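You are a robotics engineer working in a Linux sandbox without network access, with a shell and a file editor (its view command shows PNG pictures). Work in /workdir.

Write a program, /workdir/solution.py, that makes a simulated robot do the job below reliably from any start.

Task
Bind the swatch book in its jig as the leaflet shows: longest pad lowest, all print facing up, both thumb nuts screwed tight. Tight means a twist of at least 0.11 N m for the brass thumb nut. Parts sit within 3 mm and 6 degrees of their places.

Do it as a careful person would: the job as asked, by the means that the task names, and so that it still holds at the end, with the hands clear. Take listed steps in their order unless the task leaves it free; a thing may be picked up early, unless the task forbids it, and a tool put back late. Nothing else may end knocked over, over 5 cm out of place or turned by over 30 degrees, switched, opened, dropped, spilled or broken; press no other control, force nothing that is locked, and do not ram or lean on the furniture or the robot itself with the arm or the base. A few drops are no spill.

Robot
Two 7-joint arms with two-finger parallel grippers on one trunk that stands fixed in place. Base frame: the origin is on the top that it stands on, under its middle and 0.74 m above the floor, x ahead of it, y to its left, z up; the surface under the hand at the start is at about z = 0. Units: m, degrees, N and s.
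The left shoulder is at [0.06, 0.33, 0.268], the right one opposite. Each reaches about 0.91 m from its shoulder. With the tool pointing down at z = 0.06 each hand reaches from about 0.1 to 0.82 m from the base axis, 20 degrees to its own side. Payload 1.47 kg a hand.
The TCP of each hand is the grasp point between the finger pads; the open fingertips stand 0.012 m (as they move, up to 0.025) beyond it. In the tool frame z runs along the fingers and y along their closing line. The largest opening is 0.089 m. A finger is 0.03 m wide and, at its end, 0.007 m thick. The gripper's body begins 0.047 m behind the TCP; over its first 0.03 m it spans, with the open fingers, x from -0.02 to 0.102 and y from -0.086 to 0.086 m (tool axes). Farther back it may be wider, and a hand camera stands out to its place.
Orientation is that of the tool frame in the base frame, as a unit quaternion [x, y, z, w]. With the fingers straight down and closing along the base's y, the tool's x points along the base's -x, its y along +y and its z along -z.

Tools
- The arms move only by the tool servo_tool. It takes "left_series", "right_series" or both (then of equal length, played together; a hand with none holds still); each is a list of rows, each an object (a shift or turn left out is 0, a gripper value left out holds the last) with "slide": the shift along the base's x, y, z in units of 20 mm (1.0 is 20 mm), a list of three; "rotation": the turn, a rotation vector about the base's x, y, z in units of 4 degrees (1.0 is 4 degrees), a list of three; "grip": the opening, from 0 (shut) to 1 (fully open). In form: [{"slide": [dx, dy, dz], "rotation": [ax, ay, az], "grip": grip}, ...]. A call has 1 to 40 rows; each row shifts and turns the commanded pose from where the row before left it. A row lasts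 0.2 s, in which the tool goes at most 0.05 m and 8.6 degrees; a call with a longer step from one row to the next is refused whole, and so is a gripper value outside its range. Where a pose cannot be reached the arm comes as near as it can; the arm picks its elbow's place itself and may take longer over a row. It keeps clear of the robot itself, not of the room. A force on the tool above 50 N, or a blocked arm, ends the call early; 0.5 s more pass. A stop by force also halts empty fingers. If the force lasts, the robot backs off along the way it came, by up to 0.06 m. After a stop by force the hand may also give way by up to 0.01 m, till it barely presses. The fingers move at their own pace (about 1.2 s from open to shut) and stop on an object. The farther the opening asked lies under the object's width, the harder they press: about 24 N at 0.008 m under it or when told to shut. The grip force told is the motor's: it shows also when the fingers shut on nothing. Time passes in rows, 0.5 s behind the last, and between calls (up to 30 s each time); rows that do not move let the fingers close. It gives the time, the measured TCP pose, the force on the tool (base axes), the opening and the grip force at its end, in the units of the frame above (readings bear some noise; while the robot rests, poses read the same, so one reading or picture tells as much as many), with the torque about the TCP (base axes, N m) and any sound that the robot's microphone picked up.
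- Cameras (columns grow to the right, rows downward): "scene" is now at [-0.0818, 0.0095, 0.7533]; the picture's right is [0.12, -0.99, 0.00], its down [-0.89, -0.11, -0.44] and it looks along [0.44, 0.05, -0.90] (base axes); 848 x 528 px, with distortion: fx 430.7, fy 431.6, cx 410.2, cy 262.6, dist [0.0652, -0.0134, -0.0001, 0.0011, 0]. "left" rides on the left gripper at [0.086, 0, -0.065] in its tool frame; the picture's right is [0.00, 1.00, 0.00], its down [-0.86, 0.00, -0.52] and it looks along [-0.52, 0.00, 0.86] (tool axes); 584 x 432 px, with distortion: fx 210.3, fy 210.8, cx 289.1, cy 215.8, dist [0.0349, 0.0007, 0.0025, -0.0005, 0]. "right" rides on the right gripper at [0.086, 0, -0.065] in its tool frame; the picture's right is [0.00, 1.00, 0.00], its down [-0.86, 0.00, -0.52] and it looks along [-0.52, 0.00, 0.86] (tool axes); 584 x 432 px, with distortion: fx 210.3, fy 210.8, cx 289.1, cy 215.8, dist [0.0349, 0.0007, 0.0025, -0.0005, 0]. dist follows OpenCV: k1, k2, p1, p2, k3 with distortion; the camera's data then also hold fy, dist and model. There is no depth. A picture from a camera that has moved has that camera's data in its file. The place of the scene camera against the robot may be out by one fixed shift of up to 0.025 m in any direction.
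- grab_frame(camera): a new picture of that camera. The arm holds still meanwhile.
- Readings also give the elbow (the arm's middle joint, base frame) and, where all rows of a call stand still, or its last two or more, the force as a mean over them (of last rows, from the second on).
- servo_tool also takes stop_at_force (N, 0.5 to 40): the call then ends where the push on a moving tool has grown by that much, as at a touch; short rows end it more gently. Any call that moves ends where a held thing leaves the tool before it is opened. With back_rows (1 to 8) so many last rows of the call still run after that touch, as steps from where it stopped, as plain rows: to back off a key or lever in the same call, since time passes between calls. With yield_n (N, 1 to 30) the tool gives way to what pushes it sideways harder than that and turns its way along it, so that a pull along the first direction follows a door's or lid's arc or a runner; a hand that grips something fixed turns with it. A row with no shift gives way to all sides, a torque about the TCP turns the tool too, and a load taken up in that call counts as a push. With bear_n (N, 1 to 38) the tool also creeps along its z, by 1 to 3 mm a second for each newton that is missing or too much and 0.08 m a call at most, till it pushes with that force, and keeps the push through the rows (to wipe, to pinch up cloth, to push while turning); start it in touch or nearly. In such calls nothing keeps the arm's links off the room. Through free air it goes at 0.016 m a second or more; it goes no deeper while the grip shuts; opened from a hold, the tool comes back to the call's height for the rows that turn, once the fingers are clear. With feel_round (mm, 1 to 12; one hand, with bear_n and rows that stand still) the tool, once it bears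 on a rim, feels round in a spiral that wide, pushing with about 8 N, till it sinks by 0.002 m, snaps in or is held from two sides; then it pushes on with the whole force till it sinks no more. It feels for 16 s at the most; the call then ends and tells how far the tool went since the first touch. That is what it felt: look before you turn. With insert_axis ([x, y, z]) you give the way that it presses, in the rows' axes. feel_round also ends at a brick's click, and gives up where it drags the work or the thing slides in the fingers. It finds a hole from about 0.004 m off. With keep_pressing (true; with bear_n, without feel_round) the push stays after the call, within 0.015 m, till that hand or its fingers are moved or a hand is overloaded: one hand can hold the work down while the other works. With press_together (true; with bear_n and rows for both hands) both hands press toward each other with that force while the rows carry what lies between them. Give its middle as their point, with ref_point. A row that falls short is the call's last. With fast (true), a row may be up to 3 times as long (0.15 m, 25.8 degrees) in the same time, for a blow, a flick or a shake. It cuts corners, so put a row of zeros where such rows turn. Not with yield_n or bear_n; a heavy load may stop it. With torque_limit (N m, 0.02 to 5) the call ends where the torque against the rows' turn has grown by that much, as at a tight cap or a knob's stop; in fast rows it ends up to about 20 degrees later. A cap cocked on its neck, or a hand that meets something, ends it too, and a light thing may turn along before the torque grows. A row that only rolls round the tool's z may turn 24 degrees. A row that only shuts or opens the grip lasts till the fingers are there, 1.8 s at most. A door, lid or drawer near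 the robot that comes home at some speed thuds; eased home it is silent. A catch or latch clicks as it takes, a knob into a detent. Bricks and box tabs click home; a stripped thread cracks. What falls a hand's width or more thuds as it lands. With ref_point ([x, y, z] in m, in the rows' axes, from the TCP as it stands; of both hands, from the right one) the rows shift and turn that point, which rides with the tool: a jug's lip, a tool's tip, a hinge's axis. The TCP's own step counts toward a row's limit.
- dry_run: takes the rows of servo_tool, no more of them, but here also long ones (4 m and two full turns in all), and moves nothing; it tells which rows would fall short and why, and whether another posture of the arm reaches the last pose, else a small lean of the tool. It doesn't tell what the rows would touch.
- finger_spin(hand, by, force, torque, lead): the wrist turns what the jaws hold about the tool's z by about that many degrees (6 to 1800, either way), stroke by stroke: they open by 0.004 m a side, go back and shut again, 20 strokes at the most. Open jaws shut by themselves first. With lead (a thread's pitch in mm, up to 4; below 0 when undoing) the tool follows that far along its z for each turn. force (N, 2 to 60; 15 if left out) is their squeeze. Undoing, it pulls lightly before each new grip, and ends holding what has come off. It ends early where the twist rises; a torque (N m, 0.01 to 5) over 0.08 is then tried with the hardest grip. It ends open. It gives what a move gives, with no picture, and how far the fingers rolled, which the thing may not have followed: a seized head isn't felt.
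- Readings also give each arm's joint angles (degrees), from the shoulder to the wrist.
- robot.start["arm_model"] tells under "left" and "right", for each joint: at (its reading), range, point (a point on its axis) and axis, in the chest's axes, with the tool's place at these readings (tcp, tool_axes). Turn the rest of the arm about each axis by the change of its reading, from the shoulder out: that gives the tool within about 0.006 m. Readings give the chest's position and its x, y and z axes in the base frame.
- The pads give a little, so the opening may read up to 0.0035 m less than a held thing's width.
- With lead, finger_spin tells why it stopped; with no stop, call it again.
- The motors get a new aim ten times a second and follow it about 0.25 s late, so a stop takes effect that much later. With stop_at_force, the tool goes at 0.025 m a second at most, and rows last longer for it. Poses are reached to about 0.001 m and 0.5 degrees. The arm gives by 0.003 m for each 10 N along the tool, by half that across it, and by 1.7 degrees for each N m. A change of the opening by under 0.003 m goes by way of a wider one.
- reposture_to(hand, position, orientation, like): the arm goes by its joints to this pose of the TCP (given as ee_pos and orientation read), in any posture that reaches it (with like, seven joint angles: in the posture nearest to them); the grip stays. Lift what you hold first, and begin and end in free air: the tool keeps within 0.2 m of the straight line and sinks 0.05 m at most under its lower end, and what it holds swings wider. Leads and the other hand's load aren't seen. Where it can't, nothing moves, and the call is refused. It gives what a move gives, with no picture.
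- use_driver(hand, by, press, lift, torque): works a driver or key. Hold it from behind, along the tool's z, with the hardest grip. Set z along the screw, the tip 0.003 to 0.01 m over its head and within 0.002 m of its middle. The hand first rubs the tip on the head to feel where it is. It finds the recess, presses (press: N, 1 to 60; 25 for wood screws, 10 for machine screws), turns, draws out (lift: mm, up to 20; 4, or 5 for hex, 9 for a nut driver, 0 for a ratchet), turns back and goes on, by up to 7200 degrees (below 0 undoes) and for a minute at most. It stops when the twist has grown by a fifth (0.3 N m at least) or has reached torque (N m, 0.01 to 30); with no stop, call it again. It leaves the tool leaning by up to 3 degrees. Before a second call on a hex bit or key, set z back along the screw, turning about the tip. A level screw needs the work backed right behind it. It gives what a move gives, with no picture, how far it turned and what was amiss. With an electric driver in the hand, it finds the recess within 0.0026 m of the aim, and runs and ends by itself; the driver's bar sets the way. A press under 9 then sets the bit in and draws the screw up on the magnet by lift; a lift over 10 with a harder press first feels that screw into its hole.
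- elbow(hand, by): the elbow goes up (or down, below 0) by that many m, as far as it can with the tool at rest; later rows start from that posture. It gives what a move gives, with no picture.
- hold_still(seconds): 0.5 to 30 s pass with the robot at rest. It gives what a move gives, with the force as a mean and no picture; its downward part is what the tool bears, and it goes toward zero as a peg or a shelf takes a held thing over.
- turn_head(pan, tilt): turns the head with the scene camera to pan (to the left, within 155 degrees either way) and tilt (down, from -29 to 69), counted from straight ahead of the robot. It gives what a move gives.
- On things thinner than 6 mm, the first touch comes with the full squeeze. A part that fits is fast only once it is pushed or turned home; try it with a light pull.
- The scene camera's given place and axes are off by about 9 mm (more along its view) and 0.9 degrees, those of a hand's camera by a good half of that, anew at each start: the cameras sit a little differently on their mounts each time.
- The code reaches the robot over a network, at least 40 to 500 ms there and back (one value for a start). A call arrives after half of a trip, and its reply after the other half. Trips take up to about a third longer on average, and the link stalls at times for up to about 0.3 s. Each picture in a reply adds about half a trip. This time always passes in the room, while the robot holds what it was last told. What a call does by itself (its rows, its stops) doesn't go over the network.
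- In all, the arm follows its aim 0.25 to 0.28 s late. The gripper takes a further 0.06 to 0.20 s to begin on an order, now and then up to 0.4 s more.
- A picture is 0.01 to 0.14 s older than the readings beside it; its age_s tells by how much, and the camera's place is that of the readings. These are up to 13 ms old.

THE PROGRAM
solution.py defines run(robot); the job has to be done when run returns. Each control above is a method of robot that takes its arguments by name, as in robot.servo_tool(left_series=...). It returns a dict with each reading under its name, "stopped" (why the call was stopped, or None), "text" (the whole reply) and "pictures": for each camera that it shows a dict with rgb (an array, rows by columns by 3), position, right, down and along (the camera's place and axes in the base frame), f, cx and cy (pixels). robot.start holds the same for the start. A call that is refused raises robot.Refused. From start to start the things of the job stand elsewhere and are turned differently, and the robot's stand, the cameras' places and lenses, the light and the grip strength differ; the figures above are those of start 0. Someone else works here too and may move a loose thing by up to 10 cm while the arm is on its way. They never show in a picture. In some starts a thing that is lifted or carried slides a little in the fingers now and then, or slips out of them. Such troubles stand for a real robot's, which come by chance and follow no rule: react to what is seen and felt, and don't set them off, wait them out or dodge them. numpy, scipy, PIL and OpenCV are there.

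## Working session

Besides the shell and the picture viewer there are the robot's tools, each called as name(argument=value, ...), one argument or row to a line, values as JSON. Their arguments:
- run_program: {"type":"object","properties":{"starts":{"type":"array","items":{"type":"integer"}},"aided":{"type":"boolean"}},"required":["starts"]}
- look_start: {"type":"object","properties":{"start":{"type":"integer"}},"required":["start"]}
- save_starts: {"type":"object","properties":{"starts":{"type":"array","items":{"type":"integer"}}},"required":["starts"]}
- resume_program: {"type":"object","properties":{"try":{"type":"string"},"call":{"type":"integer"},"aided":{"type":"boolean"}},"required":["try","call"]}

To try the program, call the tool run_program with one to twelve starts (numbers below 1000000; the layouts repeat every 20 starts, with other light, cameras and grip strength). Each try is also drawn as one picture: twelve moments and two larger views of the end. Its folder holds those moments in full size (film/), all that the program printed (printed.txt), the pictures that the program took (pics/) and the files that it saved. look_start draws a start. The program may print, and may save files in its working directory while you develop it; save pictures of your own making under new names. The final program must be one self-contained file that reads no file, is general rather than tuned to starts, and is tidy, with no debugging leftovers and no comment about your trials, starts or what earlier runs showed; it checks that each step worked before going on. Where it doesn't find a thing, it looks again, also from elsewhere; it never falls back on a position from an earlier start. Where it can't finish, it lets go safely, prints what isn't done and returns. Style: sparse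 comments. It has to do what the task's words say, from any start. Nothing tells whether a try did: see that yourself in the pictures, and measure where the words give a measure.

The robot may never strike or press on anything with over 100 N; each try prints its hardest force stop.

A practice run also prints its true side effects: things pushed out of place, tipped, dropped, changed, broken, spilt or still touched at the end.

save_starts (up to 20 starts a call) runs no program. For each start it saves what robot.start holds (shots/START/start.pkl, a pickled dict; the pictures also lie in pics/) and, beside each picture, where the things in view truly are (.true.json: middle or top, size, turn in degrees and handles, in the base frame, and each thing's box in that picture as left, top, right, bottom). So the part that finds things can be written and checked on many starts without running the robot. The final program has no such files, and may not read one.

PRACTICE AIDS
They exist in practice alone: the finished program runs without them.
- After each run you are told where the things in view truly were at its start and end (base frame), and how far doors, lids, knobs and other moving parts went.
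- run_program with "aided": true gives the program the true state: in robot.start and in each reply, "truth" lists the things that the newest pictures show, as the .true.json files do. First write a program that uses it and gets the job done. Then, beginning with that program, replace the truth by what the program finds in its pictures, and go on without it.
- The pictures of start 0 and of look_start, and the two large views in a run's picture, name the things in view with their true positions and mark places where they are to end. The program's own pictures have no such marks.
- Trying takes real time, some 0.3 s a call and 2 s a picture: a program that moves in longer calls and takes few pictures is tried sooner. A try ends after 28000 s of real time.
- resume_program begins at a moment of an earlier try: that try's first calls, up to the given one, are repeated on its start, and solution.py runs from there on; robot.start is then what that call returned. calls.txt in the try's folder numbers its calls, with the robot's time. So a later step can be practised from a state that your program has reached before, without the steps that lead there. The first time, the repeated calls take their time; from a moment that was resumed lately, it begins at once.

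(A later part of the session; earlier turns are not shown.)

```bash
cd /workdir && ls && wc -l src/* && cat build.sh && cat src/3_job.py
```

```text
build.sh
dev
pics
runs
shots
solution.py
src
src_v1
src_v2
src_v3
src_v4
src_v5
src_v6
src_v6_bak
start0
v
  435 src/1_vision.py
  201 src/2_arm.py
 1010 src/3_job.py
 1646 total
#!/bin/bash
# build.sh [final|extra.py]
cd /workdir
if [ "$1" = final ]; then cat src/*.py | grep -v '#D$' > solution.py; else cat src/*.py dev/debug.py $1 > solution.py; fi
python3 -c "import solution"


class Setback(Exception):
    """A step did not work."""


class Lost(Setback):
    """A thing is nowhere to be seen."""


LOOK_HEIGHT, LOOK_LIMIT = 0.13, 0.50
NEAREST = 0.22  # closer to its base, an arm may run out of elbow travel on its way down
FINE = [10, 6, 4, 2.5, 2, 1.5]
PRINTED = 0.035
PITCH, THREAD_LENGTH = 0.8, 4.6  # mm
SNUG, TIGHT = 0.14, 0.18  # N m
# The jig's parts in the back cover's frame: from x, to x, half width, height.
TABS, BOARD, FENCE = (-0.239, 0.06, 0.014, 0.005), (-0.215, 0.037, 0.049, 0.008), (-0.207, 0.03, 0.041, BACK_COVER_TOP)
BITE, GIVE = 0.006, 0.0025  # how far the fingertips go below a plate's top, and may press on what is under it
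TAPER = 0.16  # how much thicker a finger gets, for its length
CLOSING = (WIDTH, 0.066, 0.073)  # openings that the fingers pass as they close on a plate


def lying(plate, xy, yaw, z):
    return level(*xy, z, yaw) @ pose(-middle_of(plate))


def along(yaw, wanted):
    """The direction of a line that is nearer to the wanted one."""
    return wanted + wrap(2 * (yaw - wanted)) / 2


def turned(T, point, turn=(0, 0, 0), shift=(0, 0, 0)):
    """A pose turned about one of its own points, and shifted, in its own axes."""
    return T @ pose(np.add(point, shift), turn) @ pose(-np.asarray(point))


def fit_plate(views, plate, start, slack, reaches=FINE, fingers=np.inf):
    """The head's upper edge can pass for its lower one, so a fit that misses the holes is tried again further ahead."""
    edges_of = lambda view, T, reach: plate_edges(view, T, plate, reach, fingers=fingers)
    fits = [fit(views, edges_of, start, slack, reaches)]
    if fits[0].support.get('side', 0) > 0.6 > fits[0].support.get('holes', 1):
        ahead = [fits[0].pose @ pose((share * plate.thickness, 0, 0)) for share in (0.45, 0.8)]
        fits += [fit(views, edges_of, T, slack, FINE[3:]) for T in [start] + ahead]
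    return max(fits, key=full_merit)


def fit_upright(views, edges_of, start, slack=0.003, rise=1e-5, reaches=FINE[1:]):
    return fit(views, edges_of, start, [slack, slack, rise, 0.01, 0.01, 0.01], reaches)


def merit(found, marks='holes'):
    outline = [found.support.get(group, 0) for group in ('side', 'head', 'tail') if group != marks]
    return max(outline[0], np.mean(outline)) + found.support.get(marks, 0)


def full_merit(found):
    return merit(found) + 0.5 * found.support.get('head', 0)


def best_of(fits, score, enough):
    """The first fit that scores enough, else the best one."""
    best = None
    for found in fits:
        best = found if best is None or score(found) > score(best) else best
        if score(best) >= enough:
            break
    return best


def grasp_of(T, x):
    """The tool's pose for gripping across a plate at x, with the camera towards its holes."""
    spot = T @ pose((x, 0, 0))
    if tilt_of(T) < 3:
        spot = level(*spot[:3, 3], yaw_of(T))
    return spot @ pose((0, 0, finger_length(WIDTH) - BITE)) @ FLIP


def clutter(view, points, plate=None):
    """For each point, how much it shows something other than bare table or that plate."""
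    pixels = view.project(points).reshape(-1, *points.shape[-2:-1], 2)
    other = 1 - sample(view.likeness(plate), pixels) if plate else 1
    seen = view.shows(pixels) & (sample(view.clear, pixels) > 0)
    return np.where(seen, ramp(sample(view.hsv[1], pixels), 0.14, 0.26) * other, 0.5)


def grid(x, y, step=0.004):
    """Points that fill a rectangle in the plane z = 0."""
    spans = [np.linspace(low, high, round((high - low) / step) + 1) for low, high in (x, y)]
    return np.array([[*point, 0] for point in product(*spans)])


SHUT_TIPS = grid((-0.017, 0.017), (-0.009, 0.009))


def face_of(plate, margin=0.0):
    half = WIDTH / 2 + margin
    return grid((HOLE_INSET - plate.length - margin, HOLE_INSET + margin), (-half, half), 0.003)


def beside(T, near, far):
    """Points just over the table where the fingers come down, from near to far beside the tool."""
    spots = product((-1, 1), np.linspace(-0.02, 0.02, 9), np.linspace(near, far, 5))
    return apply(level(*T[:2, 3], 0.006, yaw_of(T)), [[x, side * y, 0] for side, x, y in spots])


Slide = namedtuple('Slide', 'spot shift by_edge')


def alike(a, b):
    same_way = abs(wrap(bearing(a.shift) - bearing(b.shift))) < 25
    return same_way and a.by_edge == b.by_edge and abs(a.spot[2, 3] - b.spot[2, 3]) < 0.005


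def stands(nut):
    return nut[2, 2] > 0.95 and nut[2, 3] < NUT_HEIGHT / 2 + 0.0045


def can_tip(held):
    """Whether raising the camera's side of the hand turns the nut in it towards upright and leaves it low."""
    return bool(held[0, 2] + held[2, 2] > 0.7 and held[0, 3] < -0.004)


class Job:
    def __init__(self, robot):
        self.robot = robot
        self.arms = [Arm(robot, 'left'), Arm(robot, 'right')]
        self.views, self.lookouts = [], 0
        self.jigs, self.hints, self.balked, self.slides = {}, {}, [], []
        self.bound, self.fastened, self.tight = [], set(), set()
        self.screwers = {}
        self.carried = None

    @property
    def stack(self):
        return sum(plate.thickness for plate in self.bound)

    @property
    def jig(self):
        return next(iter(self.jigs.values()))

    @property
    def post_tips(self):
        return apply(self.jig, [[0, side * HOLE_SIDE, POST_LENGTH] for side in (-1, 1)])

    # Getting about and finding things

    def other(self, arm):
        return self.arms[arm is self.arms[0]]

    def go(self, arm, target, **options):
        self.other(arm).park()
        if arm.parked or abs(arm.joints[2]) > 35:
            azimuth = np.clip(bearing(target[:2, 3] - arm.base), -45, 45)
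            arm.unfold(azimuth, 0.33, 0.24, np.clip(arm.roll(target), -160, 160))
        return arm.travel(target, **options)

    def hands_for(self, xy, yaw):
        return sorted(self.arms, key=lambda arm: arm.effort(upright(xy, 0, yaw)))

    def look_at(self, arm, xy, yaw, z=LOOK_HEIGHT, grip=OPEN):
        self.go(arm, upright(clear_of_robot([min(xy[0], LOOK_LIMIT), xy[1]]), z, yaw), grip=grip)
        return arm.look()

    def look_around(self):
        """New pictures of the table by the head and both hands, each time from another place."""
        x, y, yaw = [(0.33, 0.29, 90), (0.30, 0.10, 90), (0.30, 0.52, 90), (0.36, 0.20, 10)][self.lookouts % 4]
        self.lookouts += 1
        for arm in self.arms:
            arm.park()
        self.views = [View(self.robot.grab_frame(camera='scene')['pictures']['scene'])]
        for arm in self.arms:
            self.views.append(self.look_at(arm, (x, y * arm.sign), yaw, 0.30, WIDE))

    def search(self, name, sight, examine):
        """Examines the sightings of a thing, the best first, and looks around anew till one is confirmed."""
        for lap in range(5):
            if lap or not self.views:
                self.look_around()
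            sightings = sorted((s for view in self.views for s in sight(view)), key=lambda s: -s.score)
            if name in self.hints:
                sightings.insert(0, self.hints.pop(name))
            tried = []
            for seen in sightings:
                if len(tried) < 4 and 0.03 < seen.xy[0] < 0.66 and all(distance(seen.xy, xy) > 0.04 for xy in tried):
                    tried.append(seen.xy)
                    log(name, 'lap', lap, round(seen.score, 2), np.round(seen.xy, 3), round(seen.yaw))  #D
                    found = examine(seen)
                    if found:
                        return found
        raise Lost(f'the {name} was not found')

    def attempt(self, step, *arguments, tries=16):
        for remaining in reversed(range(tries)):
            try:
                return step(*arguments)
            except (Setback, self.robot.Refused) as trouble:
                print(f'Setback: {trouble}')
                log(f'SETBACK {trouble}')  #D
                self.let_go()
                if not remaining or isinstance(trouble, Lost):
                    raise Setback(str(trouble))

    def let_go(self):
        """Puts what a hand still carries back where it came from, and lifts the hands clear."""
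        for arm in self.arms:
            arm.stand_up()
        if self.carried:
            (arm, grasp, opening), self.carried = self.carried, None
            if arm.gap > 0.008:
                self.go(arm, backed(grasp, 0.04))
                arm.move(grasp, step=0.003, stop_at_force=4)
            arm.grip(opening)
        for arm in self.arms:
            if abs(arm.gap - NUT_WIDTH) < 0.004:
                arm.grip(NARROW)
            if arm.aim[2, 3] < TRAVEL_HEIGHT - 0.01:
                arm.rise()

    def check_hold(self, arm, name, width):
        if arm.gap < width - 0.005:
            (_, _, opening), self.carried = self.carried, None
            self.hints[name] = Sighting(1, arm.pose[:2, 3], yaw_of(arm.pose))
            arm.grip(opening)
            raise Setback(f'the {name} slipped out of the fingers')

    # The jig

    def find_jig(self):
        sight = lambda view: sight_plates(view, BACK_COVER, BACK_COVER_TOP)
        [jig] = self.search('back cover', sight, self.examine_jig)
        for arm in reversed(self.arms):
            guesses = [turned(jig, middle_of(BACK_COVER), (0, 0, turn)) for turn in (0, 180, 3, 183)]
            if not any(self.calibrate(arm, guess) for guess in guesses):
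                raise Setback(f'the {arm.side} camera could not measure the posts')
            jig = self.jigs[arm]

    def jigs_in(self, view, xy):
        """The back cover near a place, either way round."""
        fits = [fit([view], jig_edges, lying(BACK_COVER, seen.xy, seen.yaw + turn, BACK_COVER_TOP),
                    [0.008, 0.008, 1e-4, 0.05, 0.05, 3], FINE[:4])
                for seen in sight_plates(view, BACK_COVER, BACK_COVER_TOP)[:2] if distance(seen.xy, xy) < 0.06
                for turn in (0, 180)]
        for found in fits: show('  jig?', found)  #D
        return [found for found in fits if found.support.get('side', 0) > 0.5]

    def examine_jig(self, seen):
        fits = self.jigs_in(self.look_at(self.arms[1], seen.xy, along(seen.yaw, 90), 0.15), seen.xy)
        fits = [found for found in fits if found.support.get('posts', 0) > 0.1]
        return fits and [max(fits, key=lambda found: found.support['posts']).pose]

    def calibrate(self, arm, jig):
        """Measures the posts and how the hand's camera sits on its mount, from five places; tells whether it could."""
        views = []
        for back, z, turn in ((0.07, 0.15, 0), (0.04, 0.12, -80), (-0.01, 0.09, 0), (0.04, 0.085, 0), (0.08, 0.085, 0)):
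            yaw = yaw_of(jig) + turn
            views.append(self.look_at(arm, jig[:2, 3] - back * heading(yaw), yaw, z))
            if len(views) == 1:
                poses = [found.pose for found in self.jigs_in(views[0], apply(jig, middle_of(BACK_COVER)))]
                jig = next((T for T in poses if distance(T[:, 3], jig[:, 3]) < 0.06), jig)
        found = fit(views, jig_edges, jig, [0.008, 0.008, 1e-4, 0.05, 0.05, 3], [20, 14] + FINE, calibrate=True)
        show('jig ' + arm.side, found); log('  mount', np.round(found.mount[:3, 3] * 1e3, 2), np.round(turn_of(found.mount), 2)); log('  offset', np.round(arm.offset * 1e3, 2))  #D
        if min(found.support.get(group, 0) for group in ('side', 'head', 'posts')) > 0.55:
            arm.mount, self.jigs[arm] = found.mount, found.pose
        return arm in self.jigs

    def track_posts(self, arm, view):
        """The book has some play in the jig."""
        found = fit_upright([view], both_posts_edges, self.jigs[arm], 0.001, reaches=FINE[2:])
        log('  posts', np.round((inv(self.jigs[arm]) @ found.pose)[:2, 3] * 1e3, 2), brief(found))  #D
        if found.support.get('posts', 0) > 0.75:
            shift = pose((inv(self.jigs[arm]) @ found.pose)[:3, 3] * [1, 1, 0])
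            self.jigs = {hand: jig @ shift for hand, jig in self.jigs.items()}

    def off_jig(self, xy):
        """The shortest way from the jig's outline to a place, in the jig's axes."""
        x, y, _ = apply(inv(self.jig), [*xy[:2], 0])
        return np.array([x - np.clip(x, *BOARD[:2]), y - np.clip(y, -BOARD[2], BOARD[2])])

    def ground(self, points):
        """The height of the jig or the book under these points."""
        x, y, _ = apply(inv(self.jig), points).T
        ground = np.zeros_like(x)
        for start, end, half, height in (TABS, BOARD, FENCE):
            ground[(x > start) & (x < end) & (abs(y) < half)] = height
        for plate in self.bound:
            over = (abs(x - middle_of(plate)[0]) < plate.length / 2 + 0.002) & (abs(y) < WIDTH / 2 + 0.002)
            ground[over] += plate.thickness
        for side in (-1, 1):
            radius, height = (0.01, self.stack + NUT_HEIGHT) if side in self.fastened else (0.0045, POST_LENGTH)
            ground[np.hypot(x, y - side * HOLE_SIDE) < radius] = BACK_COVER_TOP + height
        return ground

    def lack(self, points):
        """How much higher these points would have to be to clear the table, the jig and the book."""
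        return (self.ground(points) - points[:, 2]).max()

    # Pads and cover

    def on_posts(self, plate, T):
        error = inv(self.jig) @ T
        below_tips = error[2, 3] - plate.thickness < POST_LENGTH - 0.003
        return below_tips and np.linalg.norm(error[:2, 3]) < 0.004 and abs(yaw_of(error)) < 5

    def find_plate(self, plate):
        sight = lambda view: sight_plates(view, plate, REST_TOP + plate.thickness)
        return self.search(plate.name, sight, lambda seen: self.examine_plate(plate, seen))

    def plate_in(self, views, plate, xy):
        """The fit of a plate near a place; it may lie flat, or aslant on other things."""
        def starts():
            for view in views:
                for seen in [s for s in sight_plates(view, plate, top) if distance(s.xy, xy) < 0.2][:1]:
                    yield [lying(plate, seen.xy, seen.yaw + turn, top) for turn in (0, 180)]
                    yield poses_from_corners(view, plate, seen.outline)
            for seen in [s for s in sight_plates(views[0], plate, 0.03) if distance(s.xy, xy) < 0.2][:1]:
                flats = [lying(plate, seen.xy, seen.yaw + turn, 0.03) for turn in (0, 180)]
                for tilt in ((0, 0, 0), (25, 0, 0), (-25, 0, 0), (0, -15, 0), (0, 15, 0)):
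                    yield [turned(flat, middle_of(plate), tilt) for flat in flats]

        top = REST_TOP + plate.thickness
        slack = [0.008, 0.008, 0.015, 10, 10, 3]
        score = lambda found: self.worth(plate, found)
        found = best_of((max((fit_plate(views, plate, start, slack, [14] + FINE) for start in group), key=score)
< truncated lines 351-776 >
...         places.append(place)
        return places

    def examine_nut(self, seen):
        """Measures where a nut is and which way up."""
        arm = self.hands_for(seen.xy, 90)[0]
        views = [self.look_at(arm, seen.xy, 90, LOOK_HEIGHT, WIDE)]
        near = [s for s in self.loose_nuts(views[0]) if distance(s.xy, seen.xy) < 0.14]
        if not near:
            return None
        xy = max(near, key=lambda s: s.score - 3 * distance(s.xy, seen.xy)).xy
        views += [self.look_at(arm, xy + [0, ahead], 90, 0.09, WIDE) for ahead in (0.02, -0.07)]
        for place in sorted(self.nut_places(views[::-1]), key=lambda place: distance(place, xy))[:4]:
            found = fit_nut(views[1:], place)
            if nut_support(found) < 0.6 and place[2] < 0.016 and self.off_jig(place).any():
                either = fit_one_of_two(views[1:], place)
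                found = either if nut_support(either) > 0.7 else found
            log('  nut?', np.round(place * 1e3), np.round(found.pose[:3, 3] * 1e3, 1), round(bearing(found.pose[:, 2])), round(tilt_of(found.pose)), brief(found))  #D
            T, view = found.pose, views[2]
            on_print = T[2, 3] > self.jig[2, 3] + self.stack + 0.003
            if nut_support(found) > (0.42 if on_print else 0.55) and self.lack(T[None, :3, 3]) < 0:
                if tilt_of(T) > 45:
                    yaw = along(bearing(T[:, 2]), bearing(T[:2, 3] - arm.base))
                    view = self.look_at(arm, T[:2, 3] + 0.02 * heading(yaw), yaw, 0.09, WIDE)
                T = top_up(view, T)
                self.hints['thumb nut'] = Sighting(1, T[:2, 3])
                return (level(*T[:2, 3], NUT_HEIGHT / 2, 0) if stands(T) else T), views[2]

    def nut_grasps(self, T, view):
        """Hands and poses for gripping a nut, the roomiest first; close to its base an arm has to lean."""
        on_table = self.off_jig(T[:, 3]).any()
        yaws = range(0, 360, 30) if tilt_of(T) < 45 else bearing(T[:, 2]) + np.arange(0, 360, 90)
        stances = [(0, offset) for offset in (0, 0.007, -0.007, 0.011, -0.011)] + [(12, 0), (24, 0)] * bool(on_table)
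        choices = []
        for arm, yaw, (lean, offset) in product(self.arms, yaws, stances):
            lift = max(-0.0025 if T[2, 2] > 0.7 else -0.004, 0.015 * np.sin(np.radians(lean)) - 0.0055)
            tips = level(*T[:3, 3], yaw) @ pose((offset, 0, lift), (0, lean, 0))
            grasp = backed(tips @ FLIP, finger_length(NUT_WIDTH))
            body = apply(backed(grasp, 0.04), grid((0.02, 0.10), (-0.04, 0.04), 0.01))
            fingers = fingertips(grasp, NUT_WIDTH, 0.034)
            if self.lack(np.vstack([body, fingers])) > -0.0005:
                continue
            crowding = 0.1 * sum(self.lack(fingers + [*(0.004 * heading(angle)), 0]) > 0 for angle in range(0, 360, 60))
            near, far = (clutter(view, beside(tips, *span)).mean() for span in ((0.018, 0.03), (0.03, 0.046)))
            jaws = apply(level(*tips[:3, 3], yaw), grid((-0.015, 0.015), (-0.024, 0.024), 0.003))
            shared = self.things(view, jaws[np.linalg.norm(jaws - T[:3, 3], axis=1) > 0.0135], None).sum() > 2
            crowding += on_table * (2 * near + far + 1.5 * shared)
            camera, wrist = apply(grasp, [[0.1, 0, 0], [0, 0, -0.2]])
            cramped = 0.5 * (ramp(camera[0], 0.44, 0.62) + ramp(distance(camera, clear_of_robot(camera)), 0, 0.15))
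            cramped += 1.5 * ramp(distance(wrist, arm.base), 0.225, 0.17) + ramp(distance(wrist, arm.base), 0.56, 0.7)
            cramped += 0.5 * ramp(abs(arm.roll(grasp)), 150, 175)
            tried = sum(abs(wrap(2 * (yaw - yaw_of(other)))) < 70 for other in self.balked)
            useful = offset == 0 if T[2, 2] > 0.7 else can_tip(inv(grasp) @ T)
            choices.append((arm.effort(grasp) + crowding + cramped + 0.008 * lean + 10 * abs(offset) + tried
                            + 0.7 * (on_table and not useful), arm, grasp))
        choices.sort(key=lambda choice: choice[0])
        first = choices and choices[0][1]
        return [c[1:] for c in choices if c[1] is first][:10] + [c[1:] for c in choices if c[1] is not first][:6]

    def free_nut(self, T, view):
        """Draws a nut out of a corner in which the fingers have no room."""
        rim = apply(T, rings(NUT_PROFILE))[:, 2]
        lane = grid((0.011, 0.045), (-0.007, 0.007))

        def cost(yaw):
            points = apply(level(*T[:3, 3], yaw), lane)
            steps = self.ground(points) - rim.min()
            remote = distance(points[-1], clear_of_robot(points[-1])) + max(0, points[-1, 0] - 0.48)
            return clutter(view, points).mean() + 3 * np.mean((steps > 0.003) | (steps < -0.015)) + 10 * remote

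        yaw = min(range(0, 360, 15), key=cost)
        spot = level(*(T[:2, 3] - 0.006 * heading(yaw)), rim.max(), along(yaw, 45))
        self.slide(self.hands_for(T[:2, 3], yaw_of(spot))[0], 'thumb nut', spot, 0.035 * heading(yaw))

    def pick_nut(self, T, view):
        """Grips a nut and gives the hand and the nut's pose in it, or nothing where it first had to be slid."""
        for arm, grasp in self.nut_grasps(T, view) if len(self.balked) < 2 else ():
            if arm.parked:
                self.look_at(arm, T[:2, 3], yaw_of(grasp))
            if arm.reaches(*arm.route(backed(grasp, 0.08)), grasp):
                break
        else:
            return self.free_nut(T, view)
        log('  nut grasp', arm.side, round(yaw_of(grasp)), round(tilt_of(grasp)), np.round((inv(grasp) @ T)[0, 3] * 1e3), np.round((inv(grasp) @ T)[:3, 2], 1))  #D
        self.balked.append(grasp)
        arm.travel(backed(grasp, 0.08), grip=NARROW)
        for above in (0.025, 0.012, 0.0):
            if not arm.move(backed(grasp, above), step=0.005, stop_at_force=5) and arm.pose[2, 3] > grasp[2, 3] + 0.002:
                raise Setback('the hand met something at the thumb nut')
            if stands(T):
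                found = fit_upright([arm.look()], nut_edges, T)
                show('  nut', found)  #D
                if nut_support(found) > 0.45 and distance(found.pose[:, 3], T[:, 3]) < 0.005:
                    grasp, T = pose((*(found.pose - T)[:2, 3], 0)) @ grasp, found.pose
                elif above > 0.02:
                    raise Setback('the thumb nut has moved')
        held = inv(arm.pose) @ (level(*T[:3, 3], yaw_of(grasp)) if stands(T) else T)
        held[1, 3] = 0
        arm.grip(SHUT)
        if not NUT_HEIGHT - 0.002 < arm.gap < NUT_WIDTH + 0.0025:
            arm.grip(NARROW)
            raise Setback('the thumb nut was not gripped')
        self.carried, self.balked = (arm, grasp, NARROW), []
        return arm, held

    def carrying_height(self, xy):
        return TRAVEL_HEIGHT - 0.045 * ramp(np.linalg.norm(self.off_jig(xy)), 0.03, 0.07)

    def set_down(self, arm, held, view):
        """Puts a nut on bare table; where the grasp allows it, the wrist tips it over by a quarter turn."""
        pitches = [pose(turn=(0, angle, 0)) for angle in np.linspace(0, 60 * can_tip(held), 3)]
        tool = arm.aim @ pitches[-1]
        lowest = min(fingertips(tool, NUT_WIDTH)[:, 2].min(), apply(tool @ held, rings(NUT_PROFILE))[:, 2].min())
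        start = apply(tool @ held, [0, 0, 0])[:2]
        hand = np.array([[*(0.055 * heading(a)), -z] for z in np.linspace(0.06, 0.22, 5) for a in range(0, 360, 30)])
        choices = []
        for xy in map(np.array, product(np.arange(0.21, 0.46, 0.03), start[1] + np.arange(-0.18, 0.19, 0.03))):
            crowding = clutter(view, rings([(radius, 0.004) for radius in (0.01, 0.02, 0.03, 0.04)]) + [*xy, 0]).mean()
            cramped = ramp(np.linalg.norm(self.off_jig(xy)), 0.06, 0.03) + ramp(distance(xy, arm.base), 0.3, 0.24)
            for turn in range(0, 360, 30):
                place = level(*xy, 0.001, turn) @ pose((*-start, -lowest)) @ tool
                wrist = apply(place, [0, 0, -0.25])
                struck = ((self.ground(apply(place, hand)) > 0) & (apply(place, hand)[:, 2] < 0.07)).any()
                awkward = ramp(abs(distance(wrist, arm.base) - 0.38), 0.13, 0.2)
                awkward += ramp(max(wrist[0], apply(place, [0.1, 0, 0])[0]), 0.46, 0.52)
                cost = distance(xy, start) + 3 * crowding + cramped + struck + awkward + 0.002 * abs(arm.roll(place))
                choices.append((cost, place))
        for _, place in sorted(choices, key=lambda choice: choice[0])[:20]:
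            above = [raised(place @ inv(pitches[-1]) @ pitch, 0.03) for pitch in pitches]
            way = arm.route(above[0], self.carrying_height) + above[1:] + [raised(place, 0.012)]
            if arm.reaches(*way, place):
                break
        else:
            raise Setback('there is no place to turn the thumb nut over')
        log('  set down', np.round(place[:3, 3], 3), round(yaw_of(place)), round(tilt_of(place)), round(_, 2))  #D
        if arm.move(*way, step=0.02):
            arm.move(place, step=0.003, stop_at_force=4)
        self.check_hold(arm, 'thumb nut', NUT_HEIGHT)
        log('  put', np.round((arm.pose - place)[:3, 3] * 1e3, 1), arm.joints)  #D
        self.carried = None
        self.hints['thumb nut'] = Sighting(1, apply(place @ held, [0, 0, 0])[:2])
        arm.grip(NARROW)
        arm.move(*above[::-1], raised(above[0], 0.03))

    def take_nut(self):
        """Takes up a nut, top up and in the middle of the fingers; one that has fallen is first stood on the table."""
        for _ in range(8):
            T, view = self.search('thumb nut', self.loose_nuts, self.examine_nut)
            picked = self.pick_nut(T, view)
            if not picked:
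                continue
            arm, held = picked
            if stands(T) and abs(held[0, 3]) < 0.004:
                return arm, held
            self.set_down(arm, held, view)
        raise Setback('the thumb nut could not be stood up')

    def post(self, arm, side):
        return self.jigs[arm] @ pose((0, side * HOLE_SIDE, POST_LENGTH))

    def put_nut(self, side):
        """Sets a nut on the tip of its post."""
        arm, held = self.take_nut()
        log('  offset', arm.side, np.round(arm.offset * 1e3, 2))  #D
        self.screwers[side] = arm
        held = held @ pose((0, 0, -NUT_HEIGHT / 2))
        at = lambda x, z: post @ pose((x, 0, z)) @ inv(held)
        for turn in (0, -50, 50, -90):
            post = self.post(arm, side) @ pose(turn=(0, 0, turn))
            if arm.reaches(*arm.route(at(-0.012, 0.02), self.carrying_height), at(0, 0)):
                break
        arm.move(*arm.route(at(-0.012, 0.02), self.carrying_height), step=0.02)
        view = arm.look()
        self.check_hold(arm, 'thumb nut', NUT_WIDTH)
        found = fit_upright([view], post_edges, post, 0.001, reaches=FINE[2:])
        log('  post', np.round((inv(post) @ found.pose)[:2, 3] * 1e3, 2), brief(found))  #D
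        if found.support.get('posts', 0) > 0.6:
            post = found.pose
        for z in (0.01, 0.006, 0.003, -0.003):
            arm.move(at(0, z), step=0.01 if z > 0 else 0.001)
            self.check_hold(arm, 'thumb nut', NUT_WIDTH)
        # From here on the nut may have caught, and lifting it would take the book along.
        self.carried = None
        self.hints['thumb nut'] = Sighting(1, post[:2, 3], 0)
        log('  nut depth', np.round((inv(post) @ arm.pose @ held)[:3, 3] * 1e3, 2), arm.force)  #D
        if (post - arm.pose @ held)[2, 3] < 0.0018:
            arm.feel_in()
        log('  nut depth', np.round((inv(post) @ arm.pose @ held)[:3, 3] * 1e3, 2), arm.force)  #D
        if tilt_of(arm.pose) > 3:
            arm.grip(NARROW)
            arm.move(backed(arm.aim, 0.03))

    def nut_gap(self, side):
        """How far a nut on that post stands above the front cover, if there is one."""
        arm = self.screwers[side]
        post = self.post(arm, side)
        view = self.look_at(arm, post[:2, 3], yaw_of(post), TRAVEL_HEIGHT, WIDE)
        seat = raised(post, self.stack - POST_LENGTH + NUT_HEIGHT / 2)
        found = best_of((fit_upright([view], nut_edges, raised(seat, gap), 0.0003, 0.004) for gap in (0, 0.004)),
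                        nut_support, 0.8)
        log('  nut gap', np.round((inv(seat) @ found.pose)[:3, 3] * 1e3, 2), brief(found))  #D
        if nut_support(found) > 0.55 and distance(found.pose[:, 3], post[:, 3]) < 0.003:
            return found.pose[2, 3] - seat[2, 3]

    def screw(self, side, torque, calls):
        """Turns a nut till the twist rises to the torque; gives the degrees that took, or nothing."""
        arm, rolled = self.screwers[side], 0
        post = self.post(arm, side)
        lowest = self.jigs[arm][2, 3] + self.stack + finger_length(NUT_WIDTH) + 0.0045
        if distance(arm.aim[:, 3], post[:, 3]) > 0.005 or arm.aim[2, 3] > lowest + 0.015:
            arm.grip(NARROW)
            self.go(arm, upright(post[:2, 3], lowest + 0.018, yaw_of(post)))
            arm.move(upright(post[:2, 3], lowest, yaw_of(post)), step=0.005, stop_at_force=5)
        for _ in range(calls):
            rolled += arm.spin(900, torque=torque, lead=PITCH)
            if arm.stopped:
                break
            arm.move(upright(post[:2, 3], max(lowest, arm.aim[2, 3]), yaw_of(arm.aim)))
        risen = 'rose' in (arm.stopped or '')
        arm.rise(grip=NARROW)
        return rolled if risen else None

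    def fasten(self, side):
        if side not in self.screwers or self.nut_gap(side) is None:
            self.put_nut(side)
        rolled = self.screw(side, SNUG, 5)
        if rolled is None:
            raise Setback('the thumb nut did not take hold')
        if rolled < 0.75 * 360 * THREAD_LENGTH / PITCH:
            gap = self.nut_gap(side)
            if gap is None or gap > 0.003:
                raise Setback('the thumb nut is not screwed down')
        self.hints.pop('thumb nut', None)
        self.fastened.add(side)

    def tighten(self, side):
        if self.screw(side, TIGHT, 1) is None and self.screw(side, SNUG, 1) is None:
            raise Setback('the thumb nut did not become tight')
        self.tight.add(side)

    def run(self):
        try:
            self.attempt(self.find_jig, tries=2)
            for plate in PLATES:
                self.attempt(self.bind, plate)
            self.attempt(self.square_book)
            for side in (-1, 1):
                self.attempt(self.fasten, side)
            for side in (1, -1):
                self.attempt(self.tighten, side, tries=2)
            print('The swatch book is bound and both thumb nuts are tight.')
        except Setback as trouble:
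            missing = [f'placing the {plate.name}' for plate in PLATES[len(self.bound):]]
            missing += [f'tightening {2 - len(self.tight)} of the 2 thumb nuts']
            print(f'Stopped: {trouble}. Not done: {", ".join(missing)}.')
        for arm in self.arms:
            arm.park()


def run(robot):
    Job(robot).run()
```

```bash
cd /workdir && cat src/1_vision.py
```

```text
"""Binds the swatch book: six pads and the front cover go on the posts, then both thumb nuts are screwed tight."""
from collections import namedtuple
from functools import cached_property
from itertools import combinations, product

import cv2
import numpy as np
from numpy.linalg import inv
from scipy.optimize import linprog
from scipy.spatial.transform import Rotation

# A plate's frame lies on its top face midway between the holes; x points to the near end.
Plate = namedtuple('Plate', 'name length thickness hue saturation')
PLATES = [
    Plate('purple pad', 0.204, 0.0045, 270, 0.34),
    Plate('blue pad', 0.185, 0.0045, 215, 0.56),
    Plate('green pad', 0.166, 0.0045, 151, 0.38),
    Plate('yellow pad', 0.147, 0.0045, 42, 0.56),
    Plate('orange pad', 0.128, 0.0045, 19, 0.56),
    Plate('pink pad', 0.109, 0.0045, 340, 0.24),
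    Plate('front cover', 0.090, 0.003, 219, 0.35),
]
BACK_COVER = Plate('back cover', 0.210, 0.003, 219, 0.35)
WIDTH, HOLE_INSET, HOLE_SIDE, HOLE_RADIUS = 0.058, 0.016, 0.019, 0.0032
REST_TOP, BACK_COVER_TOP, POST_LENGTH = 0.012, 0.011, 0.037
POST_TIP = [(0.0025, -0.007), (0.0025, -0.0008), (0.0017, 0.0)]
NUT_HEIGHT, NUT_WIDTH = 0.013, 0.0165
# A nut's frame lies in its middle; z points to its closed top.
NUT_PROFILE = [(0.0082, -0.0065), (0.0082, 0.0057), (0.0074, 0.0065)]


def pose(shift=(0, 0, 0), turn=(0, 0, 0)):
    """A 4x4 pose from a shift in m and a rotation vector in degrees."""
    T = np.eye(4)
    T[:3, :3] = Rotation.from_rotvec(turn, degrees=True).as_matrix()
    T[:3, 3] = shift
    return T


def level(x, y, z, yaw):
    return pose((x, y, z), (0, 0, yaw))


def apply(T, points):
    return np.asarray(points, float) @ T[:3, :3].T + T[:3, 3]


def turn_of(T):
    return Rotation.from_matrix(T[:3, :3]).as_rotvec(degrees=True)


def bearing(vector):
    return np.degrees(np.arctan2(vector[1], vector[0]))


def yaw_of(T):
    return bearing(T[:, 0])


def tilt_of(T):
    return np.degrees(np.arccos(min(1.0, abs(T[2, 2]))))


def wrap(angle):
    return (angle + 180) % 360 - 180


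def heading(angle):
    return np.array([np.cos(np.radians(angle)), np.sin(np.radians(angle))])


def distance(a, b):
    return np.linalg.norm(np.subtract(a[:2], b[:2]))


def ramp(value, low, high):
    return np.clip((value - low) / (high - low), 0, 1)


def middle_of(plate):
    return np.array([HOLE_INSET - plate.length / 2, 0, 0])


def corners_of(plate):
    tail = HOLE_INSET - plate.length
    return np.array([[x, y * WIDTH / 2, 0] for x, y in ((HOLE_INSET, -1), (HOLE_INSET, 1), (tail, 1), (tail, -1))])


def sample(image, pixels):
    pixels = pixels.astype(np.float32)
    return cv2.remap(image, pixels[..., 0], pixels[..., 1], cv2.INTER_LINEAR, borderMode=cv2.BORDER_REPLICATE)


class View:
    """A picture and its camera; mount is the camera's true pose against the one that the robot gives."""

    def __init__(self, picture, mount=np.eye(4)):
        self.rgb = picture['rgb']
        self.clear = np.ones(self.rgb.shape[:2], np.uint8)
        self.size = np.array(self.rgb.shape[1::-1])
        self.given = pose(picture['position'])
        u, _, vt = np.linalg.svd(np.array([picture['right'], picture['down'], picture['along']], float).T)
        self.given[:3, :3] = u @ vt
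        self.camera = self.given @ mount
        self.focal = np.array([picture['f'], picture.get('fy', picture['f'])])
        self.centre = np.array([picture['cx'], picture['cy']])
        self.dist = np.array(picture.get('dist', np.zeros(5)), float)
        self.likenesses = {}

    def project(self, points):
        c = (np.asarray(points) - self.camera[:3, 3]) @ self.camera[:3, :3]
        x, y = (np.clip(c[..., i] / np.maximum(c[..., 2], 1e-3), -1.7, 1.7) for i in (0, 1))
        k1, k2, p1, p2, k3 = self.dist
        r2 = x * x + y * y
        gain = 1 + r2 * (k1 + r2 * (k2 + r2 * k3))
        bent = np.stack([x * gain + 2 * p1 * x * y + p2 * (r2 + 2 * x * x),
                         y * gain + p1 * (r2 + 2 * y * y) + 2 * p2 * x * y], -1)
        return bent * self.focal + self.centre

    def straighten(self, pixels):
        bent = (np.asarray(pixels, float).reshape(-1, 1, 2) - self.centre) / self.focal
        return cv2.undistortPoints(bent, np.eye(3), self.dist).reshape(-1, 2)

    def on_plane(self, pixels, z):
        xy = self.straighten(pixels)
        rays = np.c_[xy, np.ones(len(xy))] @ self.camera[:3, :3].T
        return self.camera[:3, 3] + rays * ((z - self.camera[2, 3]) / np.minimum(rays[:, 2], -1e-3))[:, None]

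    def shows(self, pixels, margin=4):
        return np.all((pixels > margin) & (pixels < self.size - 1 - margin), axis=-1)

    def hide(self, solid):
        cv2.fillConvexPoly(self.clear, cv2.convexHull(self.project(solid).round().astype(np.int32)), 0)

    @cached_property
    def colour(self):
        """The picture scaled so that the table is white."""
        image = cv2.GaussianBlur(self.rgb.astype(np.float32), (0, 0), 0.6)
        some = image[::4, ::4].reshape(-1, 3)
        some = some[some.mean(1) >= np.percentile(some.mean(1), 55)]
        white = np.ones(3)
        for limit in (0.22, 0.1, 0.06):
            ratio = some / white + 1e-6
            tint = np.ptp(ratio, axis=1) / ratio.mean(1)
            white = np.median(some[tint <= max(limit, np.percentile(tint, 20))], axis=0)
        return (image / np.maximum(white, 1)).astype(np.float32)

    @cached_property
    def hsv(self):
        return cv2.split(cv2.cvtColor(self.colour, cv2.COLOR_RGB2HSV))

    @cached_property
    def gold(self):
        return self.colour[..., :2].mean(2, keepdims=True) - self.colour[..., 2:]

    @cached_property
    def brass(self):
        hue, saturation, _ = self.hsv
        return (ramp(abs(wrap(hue - 41)), 22, 12) * ramp(saturation, 0.12, 0.36)).astype(np.float32)

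    def likeness(self, plate):
        """How much each pixel has the plate's colour, from 0 to 1."""
        if plate not in self.likenesses:
            hue, saturation, value = self.hsv
            like = ramp(abs(wrap(hue - plate.hue)), 20, 9) * ramp(saturation / plate.saturation, 0.5, 0.8)
            if 'cover' in plate.name:
                like *= ramp(saturation, 0.54, 0.46) * ramp(value, 0.75, 0.65)
            elif 'blue' in plate.name:
                like *= ramp(saturation, 0.36, 0.48)
            self.likenesses[plate] = like.astype(np.float32)
        return self.likenesses[plate]


# Points of a model, where their edges lie in the picture, the outward normals there, and whether each was found.
Edges = namedtuple('Edges', 'points pixels normals found group')


def trace(image, like, pixels, normals, reach, contrast=0.9):
    """The likeliest edge along each normal: sharper than a shadow's, with the thing's colour inside and not outside."""
    steps = np.arange(-reach - 3.5, reach + 3.6, 0.5)
    lines = pixels[:, None] + steps[:, None] * normals[:, None]
    profile = sample(image, lines).reshape(*lines.shape[:2], -1)
    alike = sample(like, lines)
    change = profile[:, 7:-5] - profile[:, 5:-7]
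    slope = np.linalg.norm(change, axis=2)
    before, here, after = slope[:, :-2], slope[:, 1:-1], slope[:, 2:]
    sharp = np.linalg.norm(change[:, 1:-1] - (profile[:, 12:-2] - profile[:, 2:-12]) / 5, axis=2)
    inner, outer, steps = alike[:, 2:-12], alike[:, 12:-2], steps[7:-7]
    score = sharp * ((here >= before) & (here > after) & (here > 0.015)) * (0.1 + inner) * (1 - contrast * outer)
    best = np.arange(len(pixels)), (score / (1 + (steps / (2 * reach)) ** 2)).argmax(1)
    bend = np.minimum(before[best] - 2 * here[best] + after[best], -1e-6)
    offset = steps[best[1]] + np.clip(0.25 * (before[best] - after[best]) / bend, -0.5, 0.5)
    return pixels + offset[:, None] * normals, score[best] > 0


def rim_edges(view, T, plate, points, outward, reach, group, contrast=0.9):
    pixels = view.project(apply(T, points))
    along = view.project(apply(T, points + 1e-4 * np.cross(outward, [0, 0, 1]))) - pixels
    normals = along[:, ::-1] * [1, -1] / np.maximum(np.linalg.norm(along, axis=1, keepdims=True), 1e-9)
    normals *= np.sign(((view.project(apply(T, points + 1e-4 * outward)) - pixels) * normals).sum(1))[:, None]
    keep = view.shows(pixels)
    if not keep.any():
        return []
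    image = view.gold if plate == BACK_COVER else view.colour
    measured, found = trace(image, view.likeness(plate), pixels[keep], normals[keep], reach, contrast)
    return [Edges(points[keep], measured, normals[keep], found, group)]


def plate_edges(view, T, plate, reach, holes=True, fingers=np.inf):
    """The outline and holes of a plate, without what lies between fingers that grip it at that x."""
    eye = apply(inv(T), view.camera[:3, 3])
    corners = corners_of(plate)
    edges = []
    for a, b, group in zip(corners, np.roll(corners, -1, 0), ('head', 'side', 'tail', 'side')):
        if group == 'tail' and 'pad' in plate.name:  # the print runs too close to that edge
            continue
        outward = np.cross(b - a, [0, 0, 1]) / np.linalg.norm(b - a)
        points = a + np.linspace(0.04, 0.96, 30 if group == 'side' else 18)[:, None] * (b - a)
        if group == 'side':
            points = points[abs(points[:, 0] - fingers) > 0.017]
        if (eye - a) @ outward > 0 and plate != BACK_COVER:
            points[:, 2] -= plate.thickness
        contrast = 0.5 if 'cover' in plate.name else 0.9
        edges += rim_edges(view, T, plate, points, np.tile(outward, (len(points), 1)), reach, group, contrast)
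    if holes and reach <= 2.5:
        ring = np.array([[*heading(a), 0] for a in range(0, 360, 18)])
        points = np.vstack([[0, side * HOLE_SIDE, 0] + HOLE_RADIUS * ring for side in (-1, 1)])
        edges += rim_edges(view, T, plate, points, -np.vstack([ring, ring]), min(reach, 1.5), 'holes', 0.0)
    return edges


def rings(profile):
    return np.array([[*(radius * heading(a)), z] for radius, z in profile for a in range(0, 360, 12)])


def brass_edges(view, T, solid, reach, group, whole=False):
    """The silhouette of a convex brass piece, without its foot unless the whole is asked for."""
    flat = view.project(apply(T, solid))
    if not view.shows(flat).all():
        return []
    hull = cv2.convexHull(flat.astype(np.float32), returnPoints=False).ravel()
    foot = (solid[:, 2] == solid[:, 2].min()) & (not whole)
    points, normals = [], []
    for i, j in zip(hull, np.roll(hull, -1)):
        length = np.linalg.norm(flat[j] - flat[i])
        if length < 0.05 or foot[i] and foot[j]:
            continue
        normal = (flat[j] - flat[i])[::-1] * [1, -1] / length
        count = max(1, int(length / 1.5))
        for share in (np.arange(count) + 0.5) / count:
            points.append(solid[i] + share * (solid[j] - solid[i]))
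            normals.append(normal * np.sign(normal @ (flat[i] - flat.mean(0))))
    if not points:
        return []
    points, normals = np.array(points), np.array(normals)
    measured, found = trace(view.gold, view.brass, view.project(apply(T, points)), normals, reach)
    return [Edges(points, measured, normals, found, group)]


def post_edges(view, T, reach, top=(0, 0, 0)):
    return brass_edges(view, T, rings(POST_TIP) + top, reach, 'posts')


def both_posts_edges(view, T, reach):
    return [edges for side in (-1, 1) for edges in post_edges(view, T, reach, [0, side * HOLE_SIDE, POST_LENGTH])]


def jig_edges(view, T, reach):
    posts = both_posts_edges(view, T, reach) if reach <= 4 else []
    return plate_edges(view, T, BACK_COVER, reach, holes=False) + posts


def nut_edges(view, T, reach):
    return brass_edges(view, T, rings(NUT_PROFILE), reach, 'nut')


def whole_nut_edges(view, T, reach):
    return brass_edges(view, T, rings(NUT_PROFILE), reach, 'nut', whole=True)


# support: for each group of edges, the share that lies where the fitted model has it.
Fit = namedtuple('Fit', 'pose support mount')


def fit(views, edges_of, start, slack, reaches, calibrate=False):
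    """Moves a model from start, by about slack (m, degrees; own axes), till its edges meet those in the views."""
    mount = inv(views[0].given) @ views[0].camera
    sigma = np.r_[slack, 0.4, 0.4, 0.006, 0.006, 0.01, [1.0] * 3][:14 if calibrate else 8]
    x = np.zeros(len(sigma))

    def unpack(x):
        v = x * sigma
        moved = mount @ pose(v[8:11], v[11:14]) if calibrate else mount
        for view in views:
            view.camera = view.given @ moved
        return start @ pose(v[:3], v[3:6]), v[6:8], moved

    def misses(x, traced):
        T, swell, _ = unpack(x)
        return np.concatenate([((view.project(apply(T, e.points)) - e.pixels) * e.normals).sum(1)
                               + swell[int(e.group in ('posts', 'holes'))] for view, e in traced])

    for reach in reaches:
        T = unpack(x)[0]
        traced = [(view, e) for view in views for e in edges_of(view, T, reach)]
        if not traced:
            return Fit(start, {}, unpack(0 * x)[2])
        found = np.concatenate([e.found for _, e in traced])
        for scale in (0.6, 0.3, 0.2, 0.2):
            miss = misses(x, traced)
            slopes = np.array([misses(x + step, traced) - miss for step in np.eye(len(x)) * 1e-3]).T / 1e-3
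            weights = found / (1 + (miss / (scale * reach)) ** 2) / max(0.8, 0.4 * reach) ** 2
            x = x - np.linalg.solve(slopes.T * weights @ slopes + np.eye(len(x)), slopes.T @ (weights * miss) + x)
    good = found & (abs(misses(x, traced)) < 0.8)
    groups = np.concatenate([[e.group] * len(e.points) for _, e in traced])
    T, _, moved = unpack(x)
    return Fit(T, {str(g): float(good[groups == g].mean()) for g in np.unique(groups)}, moved)


def outlines(view, mask, z):
    """The outlines of a mask's patches, laid on the plane at height z, each with its pixels."""
    contours, _ = cv2.findContours(mask.astype(np.uint8), cv2.RETR_EXTERNAL, cv2.CHAIN_APPROX_NONE)
    for contour in contours:
        if len(contour) >= 8:
            xy = view.on_plane(contour, z)[:, :2]
            if np.abs(xy).max() < 0.85:
                yield xy.astype(np.float32), contour


# score: 1 for a whole thing of the right size, less for a piece of one.
Sighting = namedtuple('Sighting', 'score xy yaw outline', defaults=[0.0, None])


def trimmed(mask):
    """The mask, and the mask without the spurs that wider and wider brushes do not get into."""
    mask = cv2.morphologyEx(mask, cv2.MORPH_OPEN, np.ones((3, 3)))
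    cv2.drawContours(mask, cv2.findContours(mask, cv2.RETR_EXTERNAL, cv2.CHAIN_APPROX_SIMPLE)[0], -1, 1, -1)
    disc = lambda radius: cv2.getStructuringElement(cv2.MORPH_ELLIPSE, (2 * radius + 1,) * 2)
    return [mask & cv2.dilate(cv2.erode(mask, disc(radius)), disc(7 * radius // 4)) for radius in (0, 4, 10)]


def sight_plates(view, plate, z):
    sightings = []
    for mask in trimmed((view.likeness(plate) > 0.5) * view.clear):
        for xy, contour in outlines(view, mask, z):
            centre, (length, width), yaw = cv2.minAreaRect(xy)
            if length < width:
                length, width, yaw = width, length, yaw + 90
            area = cv2.contourArea(xy)
            if area > 0.12 * plate.length * WIDTH and length < 1.5 * plate.length and width < 2 * WIDTH:
                misfit = abs(length / plate.length - 1) + abs(width / WIDTH - 1) / 2 + (1 - area / (length * width))
                pictured = ramp(centre[0], 0.52, 0.6)  # so far ahead it is more likely a drawing in the leaflet
                sightings.append(Sighting((1 - 0.6 * pictured) / (1 + 2 * misfit), np.array(centre), yaw, contour))
    sightings.sort(key=lambda s: -s.score)
    return [s for i, s in enumerate(sightings) if all(distance(s.xy, other.xy) > 0.025 for other in sightings[:i])]


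def poses_from_corners(view, plate, outline):
    """The poses, face up, that would give a plate the four corners of this outline."""
    hull = cv2.convexHull(outline, clockwise=True)
    polygons = (cv2.approxPolyDP(hull, slack, True) for slack in range(2, 999))
    corners = next(polygon for polygon in polygons if len(polygon) <= 4)
    poses = []
    for first in range(4) if len(corners) == 4 else ():
        seen = np.roll(view.straighten(corners), first, 0)
        solved, turn, shift = cv2.solvePnP(corners_of(plate), seen, np.eye(3), None, flags=cv2.SOLVEPNP_IPPE)
        if solved and np.isfinite(turn).all():
            T = view.camera @ pose(shift.ravel(), np.degrees(turn.ravel()))
            miss = np.abs(view.straighten(view.project(apply(T, corners_of(plate)))) - seen).max()
            if T[2, 2] > 0.4 and -0.04 < T[2, 3] < 0.12 and miss < 0.06:
                poses.append(T)
    return poses


def lettering(view, T, plate):
    """The contrast across the top face near its far end, where the print is; 0 if that is hidden."""
    x, y = np.meshgrid(HOLE_INSET - plate.length + np.arange(0.005, 0.021, 0.0005), np.arange(-0.023, 0.023, 0.0005))
    pixels = view.project(apply(T, np.stack([x, y, 0 * x], -1)))
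    if not view.shows(pixels).all() or not sample(view.clear, pixels).all():
        return 0.0
    patch = sample(view.colour, pixels).mean(2) + 1e-3
    log('  print', round(float(np.percentile(abs(patch / cv2.blur(patch, (1, 25)) - 1), 95)), 3))  #D
    return np.percentile(abs(patch / cv2.blur(patch, (1, 25)) - 1), 95)


def sight_nuts(view):
    """Brass patches of a nut's size; the higher limits of saturation part a nut from wood beside it."""
    _, saturation, _ = view.hsv
    sightings = []
    for limit in (0.0, 0.45, 0.55):
        mask = ((view.brass > 0.7) & (saturation > limit)).astype(np.uint8)
        mask = cv2.morphologyEx(mask, cv2.MORPH_CLOSE, np.ones((3, 3)))
        mask = cv2.morphologyEx(mask, cv2.MORPH_OPEN, np.ones((3, 3))) if limit else mask
        for xy, contour in outlines(view, mask, NUT_HEIGHT / 2):
            centre, sides, _ = cv2.minAreaRect(xy)
            nut_sized = 0.008 < min(sides) < 0.028 and max(sides) < 0.04
            if nut_sized and all(distance(seen.xy, centre) > 0.008 for seen in sightings):
                depth = np.percentile(saturation[cv2.drawContours(np.zeros_like(mask), [contour], 0, 1, -1) > 0], 85)
                score = min(1.0, depth / 0.5) / (1 + 3 * abs(min(sides) / NUT_WIDTH - 1))
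                if depth > 0.36:
                    sightings.append(Sighting(score, np.array(centre), 0.0, contour))
    return sorted(sightings, key=lambda s: -s.score)


def ray_to(view, seen, heights):
    return view.on_plane(seen.outline.mean(0), heights)


def nut_support(found):
    return found.support.get('nut', 0)


def fit_nut(views, middle):
    """The fit of a nut that stands or lies at a place; which end is its top is left open."""
    fits = [fit(views, whole_nut_edges, level(*middle, yaw) @ pose(turn=(0, tilt, 0)),
                [0.003, 0.003, 0.003, 20, 12, 0.01], [6, 4, 4, 2.5, 2, 1.5])
            for yaw, tilt in ((0, 0), (0, 90), (45, 90), (90, 90), (135, 90))]
    return max(fits, key=nut_support)


def fit_one_of_two(views, middle):
    """Two nuts that touch on the table show as one patch; this fits either of them."""
    fits = [fit_nut(views, np.r_[middle[:2] + 0.0075 * heading(angle), NUT_WIDTH / 2]) for angle in range(0, 360, 45)]
    return max(fits, key=lambda found: nut_support(found) - (found.pose[2, 3] > 0.011))


def top_up(view, T):
    """A nut's pose with z towards its closed top, told by whether the end in sight has the dark hole."""
    T = T if apply(inv(T), view.camera[:3, 3])[2] > 0 else T @ pose(turn=(180, 0, 0))
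    near = fit([view], whole_nut_edges, T, [0.002, 0.002, 0.002, 1, 1, 0.01], [4, 2.5, 2, 1.5]).pose
    pixels = view.project(apply(near, rings([(0.001, NUT_HEIGHT / 2), (0.0053, NUT_HEIGHT / 2)]))).reshape(2, -1, 2)
    shades = [sample(image, pixels) for image in (view.hsv[2], view.gold)]
    log('  hole', [round(float(np.median(inner) / np.percentile(outer, 25)), 2) for inner, outer in shades])  #D
    hole = all(np.median(inner) < 0.88 * np.percentile(outer, 25) for inner, outer in shades)
    return T @ pose(turn=(180 * hole, 0, 0))
```

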